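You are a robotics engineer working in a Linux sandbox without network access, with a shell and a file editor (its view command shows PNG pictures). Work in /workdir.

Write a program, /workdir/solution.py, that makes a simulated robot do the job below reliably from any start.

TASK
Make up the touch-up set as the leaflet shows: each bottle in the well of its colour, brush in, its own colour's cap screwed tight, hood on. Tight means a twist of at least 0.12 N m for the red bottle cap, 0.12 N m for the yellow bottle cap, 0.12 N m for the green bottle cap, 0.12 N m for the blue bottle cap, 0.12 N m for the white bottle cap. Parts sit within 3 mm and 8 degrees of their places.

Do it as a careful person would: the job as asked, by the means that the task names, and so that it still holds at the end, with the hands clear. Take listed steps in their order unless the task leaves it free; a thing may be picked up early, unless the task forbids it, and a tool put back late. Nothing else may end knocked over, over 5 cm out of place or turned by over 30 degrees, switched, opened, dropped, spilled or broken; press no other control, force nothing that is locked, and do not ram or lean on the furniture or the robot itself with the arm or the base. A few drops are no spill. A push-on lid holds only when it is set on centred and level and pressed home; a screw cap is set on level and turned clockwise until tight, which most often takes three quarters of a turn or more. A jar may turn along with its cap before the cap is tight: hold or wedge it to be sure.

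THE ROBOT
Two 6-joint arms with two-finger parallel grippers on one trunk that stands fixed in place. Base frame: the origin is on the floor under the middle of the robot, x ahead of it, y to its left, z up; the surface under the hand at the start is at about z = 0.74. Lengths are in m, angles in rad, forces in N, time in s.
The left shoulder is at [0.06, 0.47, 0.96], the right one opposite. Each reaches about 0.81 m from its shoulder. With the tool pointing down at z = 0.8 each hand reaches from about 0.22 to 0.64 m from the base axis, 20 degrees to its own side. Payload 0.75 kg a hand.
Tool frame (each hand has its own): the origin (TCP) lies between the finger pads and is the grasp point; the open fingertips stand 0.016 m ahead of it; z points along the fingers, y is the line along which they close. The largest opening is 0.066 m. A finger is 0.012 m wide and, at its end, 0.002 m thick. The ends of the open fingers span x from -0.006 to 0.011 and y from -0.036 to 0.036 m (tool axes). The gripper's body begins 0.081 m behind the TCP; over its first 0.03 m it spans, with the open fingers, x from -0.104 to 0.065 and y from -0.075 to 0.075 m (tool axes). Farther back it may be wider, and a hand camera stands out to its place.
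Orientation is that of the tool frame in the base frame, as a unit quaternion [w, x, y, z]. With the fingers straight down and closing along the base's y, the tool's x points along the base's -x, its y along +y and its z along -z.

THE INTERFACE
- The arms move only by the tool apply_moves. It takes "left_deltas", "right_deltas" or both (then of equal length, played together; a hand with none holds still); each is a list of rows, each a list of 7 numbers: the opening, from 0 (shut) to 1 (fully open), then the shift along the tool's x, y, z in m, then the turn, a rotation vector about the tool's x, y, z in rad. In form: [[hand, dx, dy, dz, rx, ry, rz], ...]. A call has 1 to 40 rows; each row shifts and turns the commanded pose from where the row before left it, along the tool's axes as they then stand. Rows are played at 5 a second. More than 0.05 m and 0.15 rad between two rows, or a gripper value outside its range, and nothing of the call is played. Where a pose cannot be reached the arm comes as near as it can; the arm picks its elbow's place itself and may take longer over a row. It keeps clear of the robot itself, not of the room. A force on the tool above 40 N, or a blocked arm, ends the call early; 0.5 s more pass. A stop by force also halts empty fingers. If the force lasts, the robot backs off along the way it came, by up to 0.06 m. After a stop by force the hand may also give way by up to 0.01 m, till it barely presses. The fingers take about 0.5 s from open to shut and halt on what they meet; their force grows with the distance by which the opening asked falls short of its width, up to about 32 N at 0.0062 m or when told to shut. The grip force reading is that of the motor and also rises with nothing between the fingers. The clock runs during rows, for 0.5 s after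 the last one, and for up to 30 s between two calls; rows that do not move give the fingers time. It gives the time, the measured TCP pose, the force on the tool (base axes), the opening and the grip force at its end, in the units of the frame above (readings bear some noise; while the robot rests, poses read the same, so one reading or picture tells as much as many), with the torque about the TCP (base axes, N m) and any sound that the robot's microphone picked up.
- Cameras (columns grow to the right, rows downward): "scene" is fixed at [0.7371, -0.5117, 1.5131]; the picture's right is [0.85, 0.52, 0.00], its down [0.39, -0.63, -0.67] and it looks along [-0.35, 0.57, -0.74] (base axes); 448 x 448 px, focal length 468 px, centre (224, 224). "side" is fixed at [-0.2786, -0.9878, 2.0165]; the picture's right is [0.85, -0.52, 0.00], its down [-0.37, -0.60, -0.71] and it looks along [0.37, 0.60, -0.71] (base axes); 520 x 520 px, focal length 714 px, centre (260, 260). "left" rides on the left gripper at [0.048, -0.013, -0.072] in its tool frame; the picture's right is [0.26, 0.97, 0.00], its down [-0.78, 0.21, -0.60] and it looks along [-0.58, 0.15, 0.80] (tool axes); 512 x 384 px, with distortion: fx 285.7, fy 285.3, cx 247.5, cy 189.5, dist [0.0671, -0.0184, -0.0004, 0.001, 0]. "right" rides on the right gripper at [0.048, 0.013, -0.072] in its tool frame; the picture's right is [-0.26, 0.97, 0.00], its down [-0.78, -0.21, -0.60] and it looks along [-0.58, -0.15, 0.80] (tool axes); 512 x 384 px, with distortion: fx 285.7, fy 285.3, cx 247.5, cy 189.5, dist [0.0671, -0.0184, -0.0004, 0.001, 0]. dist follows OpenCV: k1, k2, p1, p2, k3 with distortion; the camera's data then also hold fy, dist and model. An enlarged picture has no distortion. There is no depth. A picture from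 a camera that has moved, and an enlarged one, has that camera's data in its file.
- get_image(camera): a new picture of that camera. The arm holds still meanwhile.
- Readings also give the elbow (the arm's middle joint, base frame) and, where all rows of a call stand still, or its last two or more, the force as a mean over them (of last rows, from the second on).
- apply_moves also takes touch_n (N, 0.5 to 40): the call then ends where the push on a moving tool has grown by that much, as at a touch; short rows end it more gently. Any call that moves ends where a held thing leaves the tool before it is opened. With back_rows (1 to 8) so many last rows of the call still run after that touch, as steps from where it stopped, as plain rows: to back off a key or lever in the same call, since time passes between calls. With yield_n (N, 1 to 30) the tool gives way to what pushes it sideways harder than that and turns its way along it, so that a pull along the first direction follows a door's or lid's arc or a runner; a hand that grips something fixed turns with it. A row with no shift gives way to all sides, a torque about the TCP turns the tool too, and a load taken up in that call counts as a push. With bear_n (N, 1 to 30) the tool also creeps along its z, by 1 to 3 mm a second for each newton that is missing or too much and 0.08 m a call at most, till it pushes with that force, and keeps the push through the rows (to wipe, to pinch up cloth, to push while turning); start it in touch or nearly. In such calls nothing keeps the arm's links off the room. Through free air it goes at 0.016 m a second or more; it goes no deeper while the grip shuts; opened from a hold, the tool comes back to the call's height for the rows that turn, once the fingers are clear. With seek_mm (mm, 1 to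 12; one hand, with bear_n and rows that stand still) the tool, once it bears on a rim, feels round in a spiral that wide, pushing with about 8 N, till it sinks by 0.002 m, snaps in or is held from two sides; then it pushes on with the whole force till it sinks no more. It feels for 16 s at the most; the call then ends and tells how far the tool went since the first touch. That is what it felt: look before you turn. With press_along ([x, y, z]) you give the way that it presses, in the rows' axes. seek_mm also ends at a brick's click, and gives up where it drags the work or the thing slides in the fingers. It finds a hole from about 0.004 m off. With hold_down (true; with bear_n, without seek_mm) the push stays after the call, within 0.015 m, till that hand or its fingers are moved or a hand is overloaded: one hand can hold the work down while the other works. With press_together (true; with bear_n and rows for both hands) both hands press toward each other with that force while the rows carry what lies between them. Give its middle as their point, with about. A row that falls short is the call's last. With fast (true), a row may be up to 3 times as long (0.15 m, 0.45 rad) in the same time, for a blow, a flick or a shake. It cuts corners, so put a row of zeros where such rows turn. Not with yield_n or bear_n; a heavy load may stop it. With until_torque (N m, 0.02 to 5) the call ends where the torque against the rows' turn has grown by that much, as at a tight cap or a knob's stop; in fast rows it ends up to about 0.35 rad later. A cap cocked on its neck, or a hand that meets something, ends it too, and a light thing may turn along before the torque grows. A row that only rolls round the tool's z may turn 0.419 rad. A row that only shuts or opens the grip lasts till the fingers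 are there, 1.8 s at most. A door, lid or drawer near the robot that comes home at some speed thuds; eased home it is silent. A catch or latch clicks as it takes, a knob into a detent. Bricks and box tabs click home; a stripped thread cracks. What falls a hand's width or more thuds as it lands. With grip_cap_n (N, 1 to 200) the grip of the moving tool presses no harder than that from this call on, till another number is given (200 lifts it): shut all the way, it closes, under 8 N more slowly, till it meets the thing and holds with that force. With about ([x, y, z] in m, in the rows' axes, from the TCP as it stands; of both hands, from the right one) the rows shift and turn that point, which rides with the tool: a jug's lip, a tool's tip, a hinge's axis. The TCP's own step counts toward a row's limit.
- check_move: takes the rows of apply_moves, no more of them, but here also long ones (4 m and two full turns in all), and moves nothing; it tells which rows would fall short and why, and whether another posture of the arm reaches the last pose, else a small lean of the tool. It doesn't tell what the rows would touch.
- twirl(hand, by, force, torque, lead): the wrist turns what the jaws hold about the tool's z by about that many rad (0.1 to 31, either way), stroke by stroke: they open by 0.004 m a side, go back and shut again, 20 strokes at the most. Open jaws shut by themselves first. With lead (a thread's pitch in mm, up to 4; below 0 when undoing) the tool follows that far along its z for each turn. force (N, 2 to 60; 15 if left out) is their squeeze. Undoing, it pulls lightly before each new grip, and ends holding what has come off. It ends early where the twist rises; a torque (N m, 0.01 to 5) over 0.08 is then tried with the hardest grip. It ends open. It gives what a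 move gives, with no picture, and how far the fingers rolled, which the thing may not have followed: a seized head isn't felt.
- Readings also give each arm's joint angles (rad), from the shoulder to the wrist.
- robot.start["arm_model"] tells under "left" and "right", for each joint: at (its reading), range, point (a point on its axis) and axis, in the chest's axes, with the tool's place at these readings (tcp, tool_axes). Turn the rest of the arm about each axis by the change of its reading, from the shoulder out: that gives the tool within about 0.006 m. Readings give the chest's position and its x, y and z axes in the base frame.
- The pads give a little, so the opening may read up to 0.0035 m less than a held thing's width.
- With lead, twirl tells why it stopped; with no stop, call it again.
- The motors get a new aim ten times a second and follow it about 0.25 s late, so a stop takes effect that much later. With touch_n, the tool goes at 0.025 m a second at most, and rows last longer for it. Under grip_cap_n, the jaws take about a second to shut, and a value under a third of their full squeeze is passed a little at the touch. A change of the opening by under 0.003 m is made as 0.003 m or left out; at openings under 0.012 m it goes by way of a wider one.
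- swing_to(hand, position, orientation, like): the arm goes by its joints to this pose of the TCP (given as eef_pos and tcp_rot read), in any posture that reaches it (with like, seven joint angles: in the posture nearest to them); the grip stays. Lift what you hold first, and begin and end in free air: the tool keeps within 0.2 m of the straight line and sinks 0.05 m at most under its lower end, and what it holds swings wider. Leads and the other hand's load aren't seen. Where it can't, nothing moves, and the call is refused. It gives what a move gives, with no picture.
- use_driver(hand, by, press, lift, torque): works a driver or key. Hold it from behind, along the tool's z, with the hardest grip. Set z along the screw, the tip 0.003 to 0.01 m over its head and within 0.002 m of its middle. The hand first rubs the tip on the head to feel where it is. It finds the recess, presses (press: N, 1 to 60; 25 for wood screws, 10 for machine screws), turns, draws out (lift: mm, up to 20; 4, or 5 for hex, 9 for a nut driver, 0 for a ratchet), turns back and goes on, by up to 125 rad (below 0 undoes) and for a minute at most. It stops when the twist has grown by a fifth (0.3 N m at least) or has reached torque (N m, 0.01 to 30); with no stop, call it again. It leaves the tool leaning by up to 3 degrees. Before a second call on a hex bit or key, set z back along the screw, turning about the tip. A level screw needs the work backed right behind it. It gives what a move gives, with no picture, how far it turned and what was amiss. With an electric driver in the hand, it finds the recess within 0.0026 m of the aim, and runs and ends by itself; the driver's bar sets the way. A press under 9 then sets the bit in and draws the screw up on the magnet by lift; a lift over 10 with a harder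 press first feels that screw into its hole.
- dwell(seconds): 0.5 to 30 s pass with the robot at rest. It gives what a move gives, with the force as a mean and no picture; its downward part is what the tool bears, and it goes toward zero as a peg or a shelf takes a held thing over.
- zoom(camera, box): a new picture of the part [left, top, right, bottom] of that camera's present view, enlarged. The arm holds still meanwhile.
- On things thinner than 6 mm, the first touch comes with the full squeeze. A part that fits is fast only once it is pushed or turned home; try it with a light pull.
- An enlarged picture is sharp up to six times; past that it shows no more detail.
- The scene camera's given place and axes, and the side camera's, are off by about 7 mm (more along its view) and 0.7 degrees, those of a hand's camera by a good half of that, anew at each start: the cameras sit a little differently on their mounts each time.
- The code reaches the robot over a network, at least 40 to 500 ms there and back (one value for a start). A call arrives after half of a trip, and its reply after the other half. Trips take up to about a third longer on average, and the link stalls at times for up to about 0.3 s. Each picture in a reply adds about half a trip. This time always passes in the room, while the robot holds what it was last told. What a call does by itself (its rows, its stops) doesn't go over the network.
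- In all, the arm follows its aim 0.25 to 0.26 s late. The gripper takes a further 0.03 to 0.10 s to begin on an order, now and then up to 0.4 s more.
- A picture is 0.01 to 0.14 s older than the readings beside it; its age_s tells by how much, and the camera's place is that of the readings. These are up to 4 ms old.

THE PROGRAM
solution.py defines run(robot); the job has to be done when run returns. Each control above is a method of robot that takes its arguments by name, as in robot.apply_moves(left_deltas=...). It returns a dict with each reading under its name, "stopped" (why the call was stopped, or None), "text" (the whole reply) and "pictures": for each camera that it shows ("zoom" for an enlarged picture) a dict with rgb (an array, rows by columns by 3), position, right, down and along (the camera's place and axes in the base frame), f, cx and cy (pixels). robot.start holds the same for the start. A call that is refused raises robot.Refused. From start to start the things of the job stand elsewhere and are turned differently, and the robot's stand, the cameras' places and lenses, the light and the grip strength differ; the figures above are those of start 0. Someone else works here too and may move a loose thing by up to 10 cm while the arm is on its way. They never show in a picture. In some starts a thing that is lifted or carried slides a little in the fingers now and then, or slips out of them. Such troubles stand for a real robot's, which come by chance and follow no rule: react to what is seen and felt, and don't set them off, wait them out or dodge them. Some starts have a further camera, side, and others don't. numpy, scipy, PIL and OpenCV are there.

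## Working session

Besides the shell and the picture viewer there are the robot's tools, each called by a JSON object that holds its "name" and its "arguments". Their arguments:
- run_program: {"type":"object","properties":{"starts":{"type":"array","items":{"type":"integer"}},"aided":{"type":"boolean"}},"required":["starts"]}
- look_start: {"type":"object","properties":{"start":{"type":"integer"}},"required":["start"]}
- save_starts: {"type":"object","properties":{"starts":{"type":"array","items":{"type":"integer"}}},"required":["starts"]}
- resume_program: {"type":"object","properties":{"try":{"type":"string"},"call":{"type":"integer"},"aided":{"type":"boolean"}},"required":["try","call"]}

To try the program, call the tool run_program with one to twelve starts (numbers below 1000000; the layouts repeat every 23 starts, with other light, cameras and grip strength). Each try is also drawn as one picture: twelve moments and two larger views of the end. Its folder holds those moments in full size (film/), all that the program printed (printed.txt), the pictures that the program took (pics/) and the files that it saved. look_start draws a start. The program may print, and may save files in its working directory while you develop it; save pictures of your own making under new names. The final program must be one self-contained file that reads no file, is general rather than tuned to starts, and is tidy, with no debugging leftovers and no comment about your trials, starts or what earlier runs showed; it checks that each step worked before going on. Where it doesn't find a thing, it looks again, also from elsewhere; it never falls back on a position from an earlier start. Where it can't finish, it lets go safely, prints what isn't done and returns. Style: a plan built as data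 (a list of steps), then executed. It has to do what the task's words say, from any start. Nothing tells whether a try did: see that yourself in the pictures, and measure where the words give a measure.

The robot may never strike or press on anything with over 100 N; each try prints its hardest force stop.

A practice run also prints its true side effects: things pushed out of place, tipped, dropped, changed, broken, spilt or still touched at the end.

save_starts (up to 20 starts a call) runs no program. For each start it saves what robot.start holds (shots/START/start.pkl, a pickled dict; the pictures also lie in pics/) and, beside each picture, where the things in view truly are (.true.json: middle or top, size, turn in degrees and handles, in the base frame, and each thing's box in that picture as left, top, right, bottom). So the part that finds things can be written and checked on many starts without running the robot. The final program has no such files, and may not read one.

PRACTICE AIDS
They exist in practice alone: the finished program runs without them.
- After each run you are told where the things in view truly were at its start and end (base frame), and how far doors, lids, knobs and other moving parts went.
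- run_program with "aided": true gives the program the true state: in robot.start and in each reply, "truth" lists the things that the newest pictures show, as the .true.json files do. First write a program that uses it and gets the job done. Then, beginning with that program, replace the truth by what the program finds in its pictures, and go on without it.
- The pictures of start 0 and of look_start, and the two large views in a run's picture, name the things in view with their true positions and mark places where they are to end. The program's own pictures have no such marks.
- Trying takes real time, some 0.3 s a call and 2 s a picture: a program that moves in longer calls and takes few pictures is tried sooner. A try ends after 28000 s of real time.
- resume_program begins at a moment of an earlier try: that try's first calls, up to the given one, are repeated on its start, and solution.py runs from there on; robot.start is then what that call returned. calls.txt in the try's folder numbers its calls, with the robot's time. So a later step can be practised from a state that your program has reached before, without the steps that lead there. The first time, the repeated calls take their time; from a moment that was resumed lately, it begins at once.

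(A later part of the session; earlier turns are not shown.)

```bash
cd /workdir && cat src/30_vision.py src/50_calibration.py
```

```text
# ---------------------------------------------------------------- pictures

class View:
    """A picture without distortion, with its camera's pose in the base frame."""

    def __init__(self, picture):
        self.rgb = cv2.GaussianBlur(picture['rgb'].astype(np.float32), (0, 0), 0.7)
        self.height, self.width = self.rgb.shape[:2]
        self.f, self.centre = picture['f'], np.array([picture['cx'], picture['cy']]) - 0.5
        u, _, vt = np.linalg.svd(np.c_[picture['right'], picture['down'], picture['along']])
        self.told = frame(u @ vt, picture['position'])
        self.pose = self.told
        self.screens = []

    @property
    def eye(self):
        return self.pose[:3, 3]

    def project(self, points):
        local = carry(inv(self.pose), points)
        depth = local[..., 2]
        return self.centre + self.f * local[..., :2] / np.maximum(depth, 1e-3)[..., None], depth

    def ray(self, pixel):
        flat = (np.asarray(pixel, float) - self.centre) / self.f
        return np.concatenate([flat, np.ones(flat.shape[:-1] + (1,))], -1) @ self.pose[:3, :3].T

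    def on_level(self, pixel, z):
        ray = self.ray(pixel)
        return self.eye + ray * ((z - self.eye[2]) / np.minimum(ray[..., 2], -1e-3))[..., None]

    def inside(self, pixels, margin=0):
        return ((pixels >= margin) & (pixels <= np.array([self.width, self.height]) - 1 - margin)).all(-1)

    def sample(self, pixels):
        grid = np.asarray(pixels, np.float32).reshape(-1, np.shape(pixels)[-2], 2)
        values = cv2.remap(self.rgb, grid, None, cv2.INTER_LINEAR, borderMode=cv2.BORDER_REPLICATE)
        return values.reshape(np.shape(pixels)[:-1] + (3,))

    def cover(self, solids, grow=0):
        """The pixels on which the (piece, pose) solids lie, and `grow` more round them."""
        mask = np.zeros((self.height, self.width), np.uint8)
        for piece, pose in solids:
            local = carry(inv(self.pose) @ pose, piece.points) - 0.01 * Z
            front, back = local[local[:, 2] > 0][:, None], local[local[:, 2] <= 0]
            cuts = front + (back - front) * front[..., 2:] / (front - back)[..., 2:]
            local = np.vstack([front[:, 0], cuts.reshape(-1, 3)]) + 0.01 * Z
            if len(local):
                pixels = (self.centre + self.f * local[:, :2] / local[:, 2:]) * 4
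                cv2.fillConvexPoly(mask, cv2.convexHull(pixels.round().astype(np.int32)), 1, shift=2)
        size = 2 * abs(grow) + 1
        return (cv2.dilate if grow > 0 else cv2.erode)(mask, np.ones((size, size), np.uint8)) > 0

    def depths(self, solids):
        """For each pixel, the depth at which it meets the first of the (piece, pose) solids."""
        depth = np.full((self.height, self.width), np.inf, np.float32)
        for piece, pose in solids:
            rows, columns = np.nonzero(self.cover([(piece, pose)]))
            heights = piece.planes[:, :3] @ carry(inv(pose), self.eye) + piece.planes[:, 3]
            slopes = self.ray(np.c_[columns, rows]) @ (pose[:3, :3] @ piece.planes[heights > 0, :3].T)
            meets = (heights[heights > 0] / np.maximum(-slopes, 1e-6)).max(1, initial=0)
            depth[rows, columns] = np.minimum(depth[rows, columns], meets)
        return depth

    def sees(self, points, solids=(), grow=0.001):
        """Whether each point is in the picture, with none of the (piece, pose) solids before it."""
        pixels, depth = self.project(points)
        seen = self.inside(pixels, 2) & (depth > 0.02)
        for piece, pose in itertools.chain(solids, self.screens):
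            if piece.planes is None or not seen.any():
                continue
            back = inv(pose)
            local, eye = carry(back, points[seen]), carry(back, self.eye)
            way = local - eye
            along = np.clip(way @ (piece.middle - eye) / (way * way).sum(1), 0, 1)
            if np.linalg.norm(eye + along[:, None] * way - piece.middle, axis=1).min() < piece.radius + grow:
                seen[seen] = ~piece.hides(local, eye, grow)
        return seen


def tones(rgb):
    """Brightness, red over green and green over blue, as logarithms."""
    log = np.log(rgb + 12)
    return np.stack([np.log(rgb.mean(-1) + 12), log[..., 0] - log[..., 1], log[..., 1] - log[..., 2]], -1)


# The way in `tones` by which a piece differs from what lies round it, and how far a difference in any way counts.
# A crease need not show at all.
LOOKS = {'red': (0, 1, 0, 0), 'green': (0, -1, 0, 0), 'blue': (0, -0.3, -0.8, 0), 'yellow': (0.2, 0, 1, 0), 'white': (1.2, -0.3, -1.2, 0),
         'pale': (1, 0, 0, 0), 'bright': (0.8, 0, 0, 0), 'dark': (-1, 0, 0, 0), 'shaded': (0, 0, 0, 1.1), 'crease': (0, 0, 0, 1)}


def outline(shape, pose, view, solids=(), count=160):
    """Points on the visible rims of a shape's pieces: base-frame places, outward normals in the picture, looks."""
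    eye = carry(inv(pose), view.eye)
    rims = []
    for piece in shape:
        if piece.look is None or piece.facing is not None and piece.facing @ unit(eye - piece.middle) < 0.15:
            continue
        pixels, depth = view.project(carry(pose, piece.points))
        if depth.min() < 0.005:
            continue
        loop = cv2.convexHull(pixels.astype(np.float32), returnPoints=False)[:, 0]
        steps = np.roll(pixels[loop], -1, 0) - pixels[loop]
        rims.append((piece, loop, steps, np.linalg.norm(steps, axis=1) + 1e-9, depth))
    spacing = np.clip(sum(rim[3].sum() for rim in rims) / count, 2.5, 14)
    found = [(np.zeros((0, 3)), np.zeros((0, 2)), np.zeros((0, 4)))]
    for piece, loop, steps, sizes, depth in rims:
        ends = np.cumsum(sizes)
        marks = np.arange(spacing / 2, ends[-1], spacing)
        k = np.searchsorted(ends, marks)
        a, b, left = loop[k], np.roll(loop, -1)[k], (ends[k] - marks) / sizes[k]
        part = (left * depth[b] / (left * depth[b] + (1 - left) * depth[a]))[:, None]
        points = piece.points[a] * part + piece.points[b] * (1 - part)
        keep = np.ones(len(points), bool)
        for other in shape:
            if other is not piece and other.planes is not None and piece.facing is None:
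                keep &= ~other.hides(points, eye, 0.1 * MM)
            elif other.planes is not None and other is not piece:
                keep &= ~other.hides(points, eye, -0.2 * MM)
        normals = np.c_[steps[k, 1], -steps[k, 0]] / sizes[k, None]
        found.append((carry(pose, points[keep]), normals[keep], np.tile(LOOKS[piece.look], (keep.sum(), 1))))
    points, normals, looks = (np.concatenate(column) for column in zip(*found))
    seen = view.sees(points, solids)
    return points[seen], normals[seen], looks[seen]


def edge_profiles(view, pixels, normals, looks, reach):
    """For each rim point, how much like the wanted edge the picture is at each pixel along its normal (0 to 1),
    and where exactly that edge lies."""
    offsets = np.arange(-reach - 3, reach + 4)
    line = pixels[:, None] + offsets[:, None] * normals[:, None]
    across = normals[:, None, ::-1] * (1.2, -1.2)
    rgb = (view.sample(line - across) + view.sample(line) + view.sample(line + across)) / 3
    slope = np.linalg.norm(rgb[:, 2:] - rgb[:, :-2], axis=-1)
    before, here, after = slope[:, 1:-3], slope[:, 2:-2], slope[:, 3:-1]
    tone = tones(rgb)
    step = (tone[:, :-6] + tone[:, 1:-5] - tone[:, 5:-1] - tone[:, 6:]) / 2
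    size = np.linalg.norm(step, axis=-1)
    wanted = np.maximum(np.einsum('nok,nk->no', step, looks[:, :3]), size * looks[:, 3:])
    strength = np.clip(wanted / 0.22, 0, 1) * 0.75 + 0.25 * np.clip(size / 0.3, 0, 1)
    strength *= (here >= before) & (here > after) & view.inside(line[:, 3:-3], 2)
    strength *= here / (here + 8) * np.sqrt(here / (here.max(1, keepdims=True) + 1e-6)) ** 0.5
    exact = offsets[3:-3] + np.clip(0.5 * (before - after) / np.minimum(before - 2 * here + after, -1e-6), -0.5, 0.5)
    return strength, exact


def rim_motion(view, points, normals, about):
    """Pixels by which each rim point moves along its normal for a nudge of the shape about a point."""
    local = carry(inv(view.pose), points)
    depth = local[:, 2:]
    pull = view.f / depth * np.c_[normals, -(normals * local[:, :2]).sum(1, keepdims=True) / depth]
    pull = pull @ view.pose[:3, :3].T
    return np.c_[pull, np.cross(points - about, pull)]


@dataclass
class Fit:
    pose: np.ndarray
    support: float = 0.0                    # share of the visible rim that lies on edges
    count: int = 0                          # visible rim points
    spread: np.ndarray = None               # covariance of a nudge of the pose
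    hold: float = 0.0                       # that share for the rim that fixes the pose in its least certain direction


def spread_of(shifts, turns, axes=np.eye(3)):
    """Covariance of a nudge from its standard deviations in mm and degrees along the given axes."""
    sizes = np.r_[np.broadcast_to(shifts, 3) * MM, np.broadcast_to(turns, 3) * DEG]
    root = np.kron(np.eye(2), axes) * np.maximum(sizes, 1e-6)
    return root @ root.T


def search(shape, pose, views, spread, solids, dice):
    """The pose within the spread whose rim lies best on edges, by ever narrower random trials, and how many pixels it moved."""
    root = np.linalg.cholesky(spread)
    motions, profiles = [], []
    rims = [(view, *outline(shape, pose, view, solids, 110)) for view in views]
    rims = [(view, points, normals, looks, rim_motion(view, points, normals, pose[:3, 3]) @ root)
            for view, points, normals, looks in rims if len(points)]
    if not rims:
        return pose, 0
    reach = int(np.clip(2.6 * max(np.linalg.norm(rim[4], axis=1).max() for rim in rims), 4, 90))
    for view, points, normals, looks, motion in rims:
        profiles.append(edge_profiles(view, view.project(points)[0], normals, looks, reach)[0])
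        motions.append(motion)
    motion, profile = np.concatenate(motions).astype(np.float32), np.concatenate(profiles).astype(np.float32)
    profile = np.pad(profile, ((0, 0), (1, 1)))
    rows = np.arange(len(profile)) * profile.shape[1]
    stiffness = motion.T @ motion / len(motion)
    trials = dice.normal(size=(1500, 6)) * 1.2
    trials[0] = 0
    blur = max(reach / 9, 1.5)
    while True:
        soft = profile.copy()
        for k in range(1, int(2 * blur) + 1):
            fade = np.float32(np.exp(-0.5 * (k / blur) ** 2))
            soft[:, k:] = np.maximum(soft[:, k:], profile[:, :-k] * fade)
            soft[:, :-k] = np.maximum(soft[:, :-k], profile[:, k:] * fade)
        soft[:, [0, -1]] = 0
        where = np.clip(trials.astype(np.float32) @ motion.T + (reach + 1.5), 0, 2 * reach + 2).astype(np.int32)
        score = soft.ravel()[where + rows].mean(1) - 0.004 * (trials ** 2).sum(1)
        best = trials[np.argsort(-score)[:25]]
        if blur < 1.2:
            return nudged(pose, root @ best[0]), abs(motion @ best[0]).max()
        jitter = np.linalg.cholesky(np.linalg.inv(np.eye(6) * 4 + stiffness * 3 / blur ** 2))
        trials = np.vstack([best, np.repeat(best, 24, 0) + dice.normal(size=(600, 6)) @ jitter.T])
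        blur /= 1.6


def fit_shape(shape, guess, views, spread, solids=(), start=None, seek=True):
    """Lay a shape's rim on the edges in the views, near a guess with the given spread."""
    pose = guess if start is None else start
    dice = np.random.default_rng(0)
    for _ in range(3 * seek):
        pose, moved = search(shape, pose, views, spread, solids, dice)
        if moved < 5:
            break
    prior = np.linalg.inv(spread)
    for width in (2.5, 1.6, 1.0, 0.8):
        motions, strengths, places, plain = [], [], [], []
        for view in views:
            points, normals, looks = outline(shape, pose, view, solids)
            if len(points):
                strength, exact = edge_profiles(view, view.project(points)[0], normals, looks, 6)
                grain = np.clip(view.f * 0.3 * MM / length(view.eye - pose[:3, 3]), 1, 2)     # pixels to which the shapes are true
                motions.append(rim_motion(view, points, normals, pose[:3, 3]) / grain)
                strengths.append(strength)
                places.append(exact / grain)
                plain.append((looks != LOOKS['crease']).any(1))
        if sum(map(len, motions)) < 8:
            return Fit(pose, spread=spread)
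        motion, strength, exact, plain = map(np.concatenate, (motions, strengths, places, plain))
        delta, owed, rows = np.zeros(6), gap(pose, guess), np.arange(len(motion))
        for _ in range(4):
            miss = exact - (motion @ delta)[:, None]
            weights = strength / (1 + (miss / width) ** 2) ** 2
            pick = weights.argmax(1)
            weight, place = weights[rows, pick], exact[rows, pick]
            trust = weight / max(width, 1.0) ** 2 * min(1, 25 / len(motion))
            firmness = (motion.T * trust) @ motion + prior
            delta = np.linalg.solve(firmness, (motion.T * trust) @ place + prior @ owed)
        pose = nudged(pose, delta)
        on_edge = strength * (abs(exact - (motion @ delta)[:, None]) < 1.5)
    support, pushes = np.clip(on_edge.max(1) / 0.5, 0, 1)[plain], motion[plain, :3]
    whole = pushes.T @ pushes
    slack = np.eye(3) * (0.02 * np.trace(whole) + 1)
    hold = linalg.eigvalsh((pushes.T * support) @ pushes + slack, whole + slack)[0]
    return Fit(pose, support.sum() / max(len(support), 1), len(support), np.linalg.inv(firmness), hold)


def fit_well(shape, guess, views, spread, solids=(), tries=8):
    """The best of several fits that set out from here and there within the spread."""
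    dice, fits = np.random.default_rng(1), []
    for k in range(tries):
        start = nudged(guess, dice.multivariate_normal(np.zeros(6), spread) * (k > 0))
        fits.append(fit_shape(shape, guess, views, spread, solids, start))
        if fits[-1].support > 0.78 and fits[-1].hold > 0.72 or not fits[0].count:
            break
    return max(fits, key=lambda fit: (fit.support + fit.hold) * min(fit.count / max(fits[0].count, 1) * 1.5, 1))
# ---------------------------------------------------------------- calibration

class Calibration:
    """Finds the arms' errors and the tray's place together, from all pictures of the tray and the fingers so far."""

    ARM_SPREAD = np.r_[np.array([0.7, 0.4, 0.4, 2, 2, 2]) * DEG, [4 * MM] * 3, [0.25 * DEG] * 3, [1.2 * MM] * 3]
    TRAY_SPREAD = np.array([15 * MM, 15 * MM, 0.2 * MM, 0.03 * DEG, 0.03 * DEG, 2 * DEG])

    def __init__(self, arms, tray_guess):
        self.arms, self.guess, self.tray = list(arms), tray_guess, tray_guess
        self.sightings, self.mounts = [], {}
        self.covariance = np.diag(np.r_[self.ARM_SPREAD, self.ARM_SPREAD, self.TRAY_SPREAD] ** 2)
        self.known, self.known_firmness = np.zeros(36), np.linalg.inv(self.covariance)

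    @property
    def state(self):
        return np.r_[self.arms[0].errors, self.arms[1].errors, gap(self.guess, self.tray)]

    def settle(self):
        """Sum up the pictures so far, and allow that the tray may slide a little from here on."""
        self.covariance[30:, 30:] += spread_of((0.5, 0.5, 0), (0, 0, 0.15))
        self.known, self.known_firmness = self.state, np.linalg.inv(self.covariance)
        self.sightings, self.mounts = [], {}

    def saw_fingers(self, arm, mount, spread):
        self.mounts[arm.side] = gap(arm.told_mount, mount), np.linalg.inv(spread + spread_of(0.3, 0.1))
        self.solve()

    def saw_tray(self, arm, view, fit):
        firmness = np.linalg.inv(fit.spread + spread_of(0.35, 0.08))
        self.sightings.append((arm, view.reading, inv(view.pose) @ fit.pose, firmness))
        self.solve()

    def camera_slope(self, arm, reading, point):
        """The camera's pose, and how errors nudge what it sees at a point, relative to the tray's own nudge."""
        joints = reading + arm.errors[:6]
        tool = arm.pose_at(joints)
        camera, axes = tool @ arm.mount, tool[:3, :3]
        point = carry(camera, point)
        first = 15 * self.arms.index(arm)
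        slope = np.zeros((6, 36))
        slope[:, first:first + 6] = jacobian(arm.shoulder, joints, point)
        slope[:3, first + 6:first + 9] = axes
        slope[:, first + 9:first + 12] = np.c_[np.cross(axes.T, point - camera[:3, 3]), axes.T].T
        slope[:3, first + 12:first + 15] = np.eye(3)
        return camera, slope

    def doubt(self, arm, point):
        """Covariance of the pose in which this arm's camera now shows something at a point, as against the tray."""
        slope = self.camera_slope(arm, arm.reading, carry(inv(arm.pose @ arm.mount), point))[1]
        slope[:, 30:] = -np.eye(6)
        slope[:3, 33:] = np.cross(point - self.tray[:3, 3], np.eye(3)).T
        return slope @ self.covariance @ slope.T + spread_of(0.5, 0.15)

    def solve(self):
        for _ in range(3):
            state = self.state
            firmness, pull = self.known_firmness.copy(), self.known_firmness @ (self.known - state)
            for k, arm in enumerate(self.arms):
                if arm.side in self.mounts:
                    seen, weight = self.mounts[arm.side]
                    part = slice(15 * k + 6, 15 * k + 12)
                    firmness[part, part] += weight
                    pull[part] += weight @ (seen - state[part])
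            for arm, reading, seen, weight in self.sightings:
                camera, slope = self.camera_slope(arm, reading, seen[:3, 3])
                slope[:, 30:] = -np.eye(6)
                miss = gap(camera @ seen, self.tray)
                oddity = miss @ np.linalg.solve(np.linalg.inv(weight) + slope @ self.covariance @ slope.T, miss)
                weight = weight / (1 + oddity / 15)
                firmness += slope.T @ weight @ slope
                pull += slope.T @ weight @ miss
            self.covariance = np.linalg.inv(firmness)
            state += self.covariance @ pull
            self.arms[0].errors, self.arms[1].errors = state[:15], state[15:30]
            self.tray = nudged(self.guess, state[30:])
```

```bash
cd /workdir && cat src/60_world.py; cat tools/trace.py
```

```text
# ---------------------------------------------------------------- what stands where

STAND = block((-400, 190), (-620, 620), (700, 835))
ALL_THINGS = block((-235, 150), (-470, 500), (-42, 78))     # the space in which loose things may stand, in the tray's frame


@dataclass(eq=False)
class Thing:
    kind: str
    colour: str
    pose: np.ndarray                        # in the base frame, as last seen
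    in_hand: np.ndarray = None              # in the tool frame, while it is held
    home: str = None                        # the well at which it has been put, by its colour, or 'tray'
    oriented: bool = False                  # whether its label or its mouth has been seen

    def __post_init__(self):
        self.shape = SHAPES[self.kind](self.colour)
        self.name = f'{self.colour} {self.kind}' if self.kind in ('bottle', 'cap') else self.kind

    @property
    def at(self):
        return self.pose[:3, 3]

    @property
    def axis(self):
        return self.pose[:3, 2]

    def solids(self, pose=None):
        return [(piece, self.pose if pose is None else pose) for piece in self.shape if piece.planes is not None]


def clearance(balls, poses, solids, most=0.025):
    """For each pose, the least distance of the balls that ride on it from the solids, up to `most`."""
    poses = np.asarray(poses).reshape(-1, 4, 4)
    points = (balls[:, :3] @ poses[:, :3, :3].transpose(0, 2, 1) + poses[:, None, :3, 3]).reshape(-1, 3)
    radii = np.tile(balls[:, 3], len(poses))
    low, high = np.ascontiguousarray(points.T - radii - most), np.ascontiguousarray(points.T + radii + most)
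    least, largest = low.min(1), high.max(1)
    room = np.full(len(points), most)
    for piece, pose in solids:
        box = carry(pose, piece.box)
        bottom, top = box.min(0), box.max(0)
        if (least > top).any() or (largest < bottom).any():
            continue
        near = np.flatnonzero((low[2] < top[2]) & (low[1] < top[1]) & (high[1] > bottom[1]) & (low[0] < top[0]) & (high[0] > bottom[0]))
        if len(near):
            room[near] = np.minimum(room[near], piece.distance(carry(inv(pose), points[near])) - radii[near])
    return room.reshape(len(poses), -1).min(1)


class World:
    """The arms, the fixed bench and the loose things, with safe ways to move among them and to look at them."""

    def __init__(self, robot):
        self.robot = robot
        self.arms = {side: Arm(robot, side) for side in SIDES}
        self.calibration = Calibration(self.arms.values(), shift((0.55, 0, TRAY_Z)))
        self.fixed_cameras = {name: View(picture).told for name, picture in robot.start['pictures'].items() if name not in SIDES}
        self.things = []
        self.blind_spots = []                   # places where a hand once failed to see a thing from close by
        self.unexplored = [ALL_THINGS]

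    @property
    def tray(self):
        return self.calibration.tray

    def at_well(self, kind, colour):
        return next((thing for thing in self.things if thing.kind == kind and thing.home == colour), None)

    def loose(self):
        return [thing for thing in self.things if thing.home is None]

    def solids(self, *without, opaque=False):
        """All that stands in a hand's way, or only what stands in a camera's."""
        fixed = [(piece, self.tray) for piece in BENCH + (self.unexplored + [WALL]) * (not opaque) if piece.planes is not None]
        loose = [solid for thing in self.things if thing.in_hand is None and thing not in without for solid in thing.solids()]
        return fixed + [(STAND, np.eye(4))] + [solid for solid in loose if solid[0].look or not opaque]

    def balls(self, arm, opening=None):
        """The outline of a hand with what it holds."""
        balls = gripper_balls(arm.width if opening is None else opening, arm.mount)
        if arm.held:
            balls = np.vstack([balls, np.c_[carry(arm.held.in_hand, SKINS[arm.held.kind]), np.zeros(len(SKINS[arm.held.kind]))]])
        return balls

    def route(self, arm, start, goal, margin=0.022):
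        """Joint angles from start to goal, with the arm turned from the wall and raised as far as it takes to clear everything."""
        balls = self.balls(arm, max(arm.width, arm.opening))
        sweep = max(length(gap(arm.pose_at(a), arm.pose_at(b)) * (1, 1, 1, 0.12, 0.12, 0.12))
                    for a, b in itertools.pairwise(np.linspace(start, goal, 5))) * 4
        count = int(sweep / 0.012) + 2
        path, gone = np.linspace(start, goal, count), np.linspace(0, sweep, count)
        apart = np.maximum(abs(gone[:, None] - gone) - 0.025, 0)
        for joint, solids in enumerate(([(WALL, self.tray)], [solid for solid in self.solids() if solid[0] is not WALL])):
            ends = clearance(balls, [arm.pose_at(start), arm.pose_at(goal)], solids, margin) - 0.002
            wanted = np.minimum(margin - 0.001, np.minimum(ends[0] + gone, ends[1] + sweep - gone))
            axes, _, poses = map(np.array, zip(*(links(arm.shoulder, joints) for joints in path)))
            notch = np.array([spin(axis * -0.03, arm.shoulder) for axis in axes[:, joint]])
            dodge, near = np.zeros(count), np.arange(count)
            while len(near := near[clearance(balls, poses[near], solids, margin) < wanted[near]]):
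                dodge[near] += 0.03
                poses[near] = notch[near] @ poses[near]
                if dodge.max() > 0.47:
                    raise Trouble('no free way')
            path[:, joint] -= np.maximum(dodge - 1.5 * apart, 0).max(1)
        return np.vstack([start, path, goal])

    def travel(self, arm, goal, pace=1.0):
        """Take a hand through free air to a pose."""
        joints = arm.joints_at(goal)
        if not np.isfinite(joints).all():
            raise Trouble('out of reach')
        route = self.route(arm, arm.joints, joints)
        poses = [arm.pose_at(joints) for joints in route]
        steps = np.array([gap(a, b) for a, b in itertools.pairwise(poses)])
        rows = np.max([np.linalg.norm(steps[:, :3], axis=1) / 0.036, np.linalg.norm(steps[:, 3:], axis=1) / 0.125,
                       abs(np.diff(route, axis=0)).max(1) / 0.16], 0)
        marks = np.r_[0, np.cumsum(rows / pace + 1e-9)]
        shares = eased(int(marks[-1] + 2.7)) * marks[-1]
        if stopped := arm.follow(np.stack([np.interp(shares, marks, column) for column in route.T], 1)):
            raise Trouble(f'the {arm.side} arm stopped on its way: {stopped}')

    def park(self, arm):
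        side = SIDES[arm.side]
        pose = frame(turn(Z * side * -0.2) @ DOWN, (0.27, side * 0.43, 1.0))
        if length(gap(arm.pose, pose)) > 0.08:
            self.travel(arm, pose)

    def use(self, arm):
        """Give this arm the table."""
        for other in self.arms.values():
            if other is not arm:
                self.park(other)

    def zoom(self, camera, pose, points):
        """A picture from a camera that stands at this pose, enlarged as far as still shows the points."""
        lens = self.robot.start['pictures'][camera]
        size = np.array(lens['rgb'].shape[1::-1], float)
        middle, share = size / 2, 1.0
        if points is not None:
            local = carry(inv(pose), points)
            flat = local[:, :2] / np.maximum(local[:, 2:], 0.02)
            pixels = np.clip(flat * lens['f'] + (lens['cx'], lens['cy']), 0, size)
            share = np.clip(((np.ptp(pixels, axis=0) + 24) / size).max(), 0.17, 1)
            middle = np.clip((pixels.min(0) + pixels.max(0)) / 2, size * share / 2, size * (1 - share / 2))
        box = np.r_[middle - size * share / 2, middle + size * share / 2].round().astype(int).tolist()
        return View(self.robot.zoom(camera=camera, box=box)['pictures']['zoom'])

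    def gaze(self, camera, points=None):
        """A view from a fixed camera."""
        view = self.zoom(camera, self.fixed_cameras[camera], points)
        view.pose = self.fixed_cameras[camera]
        view.screens = [solid for arm in self.arms.values() for solid in arm.solids()]
        return view

    def look(self, arm, points=None):
        """A view from a hand's camera."""
        view = self.zoom(arm.side, arm.pose @ arm.mount, points)
        arm.note_camera(view.told)
        view.arm, view.reading, view.width_held = arm, arm.reading, arm.width
        return self.aligned(view)

    def aligned(self, view):
        """Place a hand camera's view by the newest calibration, with the hand's own fingers as screens."""
        arm = view.arm
        view.tool = arm.pose_at(view.reading + arm.errors[:6])
        view.pose = view.tool @ arm.mount
        view.screens = [(piece, view.tool) for piece in finger_shape(view.width_held)]
        return view

    def loads(self):
        """What the hands hold, as far as it hides things."""
        return [solid for arm in self.arms.values() if arm.held for solid in arm.held.solids(arm.pose @ arm.held.in_hand) if solid[0].look]

    def screens(self):
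        """The things that may hide the bench."""
        return self.loads() + [solid for thing in self.things if thing.in_hand is None for solid in thing.solids() if solid[0].look]

    def sight_tray(self, view):
        """Add what a view shows of the tray to the calibration."""
        arm = view.arm
        solids = self.screens()
        spread = self.calibration.doubt(arm, self.tray[:3, 3])
        fit = fit_well(BENCH, self.tray, [view], spread * 2 + spread_of(1, 0.3), solids)
        fit = fit_shape(BENCH, fit.pose, [view], spread_of(8, 3), solids, seek=False)
        good = fit.support > 0.66 and fit.hold > 0.64 and fit.count > 40
        if good:
            self.calibration.saw_tray(arm, view, fit)
            self.aligned(view)
        TRACE('tray', view, [(BENCH, self.tray if good else fit.pose)], f'{fit.support:.2f} {fit.count} {fit.hold:.2f}')
        return good

    def sight_fingers(self, arm):
        """Find the camera's place on the hand from how it sees the fingers."""
        views, shapes = [], []
        for opening in (0.022, 0.05):
            arm.grip(opening)
            view = self.look(arm)
            eye = arm.told_mount[:3, 3]
            view.pose, view.screens = arm.told_mount, []
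            shape = [Piece(piece.points - eye, piece.look) for piece in finger_shape(arm.width)]
            fit = fit_shape(shape, shift(eye), [view], spread_of(4, 0.2), start=views[-1].pose if views else None)
            fit = fit_shape(shape, shift(eye), [view], spread_of(4, 0.2), start=fit.pose)
            fit = fit_shape(shape, shift(eye), [view], spread_of(4, 0.2), start=fit.pose, seek=False)
            TRACE('fingers', view, [(shape, fit.pose)], f'{fit.support:.2f}')
            views.append(fit)
        good = [fit for fit in views if fit.support > 0.6]
        if good:
            middle = np.mean([gap(shift(eye), fit.pose) for fit in good], 0)
            self.calibration.saw_fingers(arm, shift(eye) @ inv(nudged(shift(eye), middle)) @ arm.told_mount, good[-1].spread)
        return bool(good)

    def viewpoint(self, arm, point, distance=0.17, way=None, slant=0.45):
        """A free pose from which a hand's camera sees a point past the fingers, looking about along `way`
        and that far from straight down."""
        sight = unit(np.array([-0.22, 0.04 * SIDES[arm.side], 1]))
        outward = heading(point - arm.shoulder)
        rots = np.array([turn(Z * (outward + yaw)) @ turn(Y * -lean) @ DOWN
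                         for yaw in np.arange(-5, 6) * 0.4 for lean in np.arange(-2, 7) * 0.16])
        poses = np.tile(np.eye(4), (len(rots), 1, 1))
        poses[:, :3, :3], poses[:, :3, 3] = rots, point - rots @ (arm.mount[:3, 3] + sight * distance)
        joints, sights = arm.joints_at(poses), rots @ sight
        wish = np.sin(slant) * (level(outward) if way is None else way) - np.cos(slant) * Z
        cost = np.linalg.norm(sights - wish, axis=1) + 0.05 * abs(np.nan_to_num(joints - arm.joints)).max(1)
        order = [k for k in np.argsort(cost) if room_to_limits(joints[k]) > 0.03]
        for k in order[:25]:
            if clearance(self.balls(arm), poses[k], self.solids())[0] > 0.018:
                return poses[k], cost[k]
        return None, np.inf

    def approach(self, point, distance, way=None, slant=0.45, within=np.inf, arms=None):
        """Take the camera of the hand that does it best to such a viewpoint. Returns that arm, if any comes near enough."""
        options = [(*self.viewpoint(arm, point, distance, way, slant), arm) for arm in arms or self.arms.values()]
        pose, cost, arm = min(options, key=lambda option: option[1])
        if cost >= within:
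            return None
        self.use(arm)
        arm.opening = FULL_OPENING
        self.travel(arm, pose)
        return arm

    def close_views(self, point, size):
        """Views of what lies within `size` mm of a point from two sides, each after the camera has got used to the light."""
        views = []
        for bearing in (-1.0, 1.0):
            if arm := self.approach(point, 0.23 if self.unexplored else 0.19, level(bearing)):
                self.robot.dwell(seconds=1.5)
                views.append(self.look(arm, point + corners(*[(-size, size)] * 3)))
        return views
# ---- development tracing (appended to experiments only)
import os, pickle, time, sys, traceback
np.set_printoptions(precision=4,suppress=True,linewidth=200)
os.makedirs('tr',exist_ok=True); os.makedirs('ck',exist_ok=True); _log=open('log.txt','w',buffering=1); _n=[0]; _t=[0,0]; _truth={'last':[],'fixed':[]}; import resource; _G={}
def LOG(*a): print('[%d %.0fs cpu%.0f]'%(_t[1],_t[0],time.process_time()),*a,file=_log)
def tpose(t):
    return frame(Rotation.from_euler('ZX',[t['yaw'],t['tilt']],degrees=True).as_matrix(),t['centre'])
def tkind(t):
    n=t['name']; return 'bottle' if 'touch-up bottle' in n else 'cap' if 'cap' in n else 'brush' if 'brush' in n else 'hood' if 'hood' in n else None
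def told(thing,pool=None,at=None):
    at=thing.at if at is None else at
    ts=[t for t in (pool or _truth['last']) if tkind(t)==thing.kind and (thing.kind in('brush','hood') or thing.colour in t['name']) and 'centre' in t]
    if not ts: return 'untold'
    t=min(ts,key=lambda t:length(np.array(t['centre'])-at))
    return 'true-est %s yaw %.0f tilt %.0f'%(((np.array(t['centre'])-at)/MM).round(1),t['yaw'],t['tilt'])
def TRACE(tag,view=None,items=(),text=''):
    if isinstance(view,World):
        LOG(tag,'tray',(view.tray[:3,3]/MM).round(1),round(heading(view.tray[:3,0])/DEG,2),'missing',missing(view))
        for t in view.things: LOG('   ',t.name,t.home,(t.at/MM).round(),'axis',t.axis.round(2),told(t,_truth.get('fixed')))
        return
    if tag=='step':
        f=sys._getframe(1).f_locals
        save((f['world'],f['done']),'ck/%04d'%_t[1])
    if tag in('locate','load') and items:
        th=sys._getframe(1).f_locals['thing']; text+=' | '+told(th,None,items[0][1][:3,3])
    if view is None: return LOG(tag,text)
    _n[0]+=1; im=np.clip(view.rgb,0,255).astype(np.uint8)[:,:,::-1].copy()
    for k,(shape,pose) in enumerate(items):
        P,N,L=outline(shape,pose,view,(),200)
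        for u in view.project(P)[0]: cv2.circle(im,tuple((u*16).astype(int)),8,((255,0,255),(0,255,0),(0,0,255))[min(k,2)],-1,cv2.LINE_AA,4)
    t='%d %s %s'%(_n[0],tag,text); cv2.putText(im,t,(3,14),0,.45,(0,0,0),3); cv2.putText(im,t,(3,14),0,.45,(0,255,255),1)
    cv2.imwrite('tr/%04d.jpg'%_n[0],im,[1,85]); LOG('pic',t)
_tl=open('truth.pkl','wb')
class Spy:
    def __init__(s,r): s.r=r; s.start=r.start; s.Refused=r.Refused; s.see(r.start,'start',{})
    def see(s,out,name,kw):
        _t[0]=out.get('t',_t[0])
        if 'truth' in out and out.get('pictures'):
            _truth['last']=out['truth']; pickle.dump((_t[1],_t[0],out['truth']),_tl); _tl.flush()
            if name=='start': _truth['fixed']=list(out['truth'])
            elif kw.get('camera') in('scene','side'):
                for t in out['truth']:
                    if tkind(t) in('bottle','cap','hood'): _truth['fixed']=[o for o in _truth['fixed'] if o['name']!=t['name']]
                    _truth['fixed'].append(t)
    def __getattr__(s,name):
        def f(**kw):
            try: out=getattr(s.r,name)(**kw)
            except s.Refused as e: _t[1]+=1; LOG('REFUSED',name,e); raise
            _t[1]+=1; s.see(out,name,kw)
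            if out.get('stopped') and 'torque' not in out['stopped']: LOG('STOPPED',name,out['stopped'])
            if out.get('sound') or 'sound' in out.get('text','').lower(): LOG('SOUND',[l for l in out['text'].split('\n') if 'sound' in l.lower()])
            return out
        return f
def fmt(d): return np.r_[d[:3]/MM,d[3:]/DEG].round(1)
_rec=open('plays.pkl','wb'); _play=Arm.play
def play(s,aims,**o):
    a0,r0=s.aim,s.reading; out=_play(s,aims,**o)
    pickle.dump(dict(k='play',n=_t[1],t=_t[0],side=s.side,aim0=a0,r0=r0,aims=np.array(aims),r=s.reading,F=s.force,T=s.torque,o=o,w=s.width,held=s.held and s.held.kind,stop=out,habit=s.habit.copy(),fn=[sys._getframe(i).f_code.co_name for i in (1,2,3)]),_rec); _rec.flush(); return out
Arm.play=play
def save(obj,name):
    class P(pickle.Pickler):
        def persistent_id(s,o):
            if isinstance(o,Spy): return 'ROBOT'
            if isinstance(o,Step): return 'STEP%d'%PLAN.index(o)
            if isinstance(o,type) and globals().get(o.__name__) is o and o.__module__==World.__module__: return o.__name__
    with open(name+'.pkl','wb') as f: P(f,2).dump((obj,_t[1],_G['start']))
def load(path,robot):
    robot=Spy(robot)
    class U(pickle.Unpickler):
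        def persistent_load(s,i): return robot if i=='ROBOT' else PLAN[int(i[4:])] if i.startswith('STEP') else globals()[i]
    obj,_t[1],start=U(open(path,'rb')).load(); robot.start=_G['start']=start
    return obj
def guarded(f,*a):
    try: return f(*a)
    except Exception:
        LOG('CRASH',traceback.format_exc()); print('CRASH',traceback.format_exc()[-300:])
    finally: LOG('END rss',resource.getrusage(0).ru_maxrss>>10)
_run=run
def run(robot):
    _G['start']={'pictures':{k:{**p,'rgb':p['rgb'][:,:,:1]*0} for k,p in robot.start['pictures'].items()}}
    guarded(_run,Spy(robot))
```

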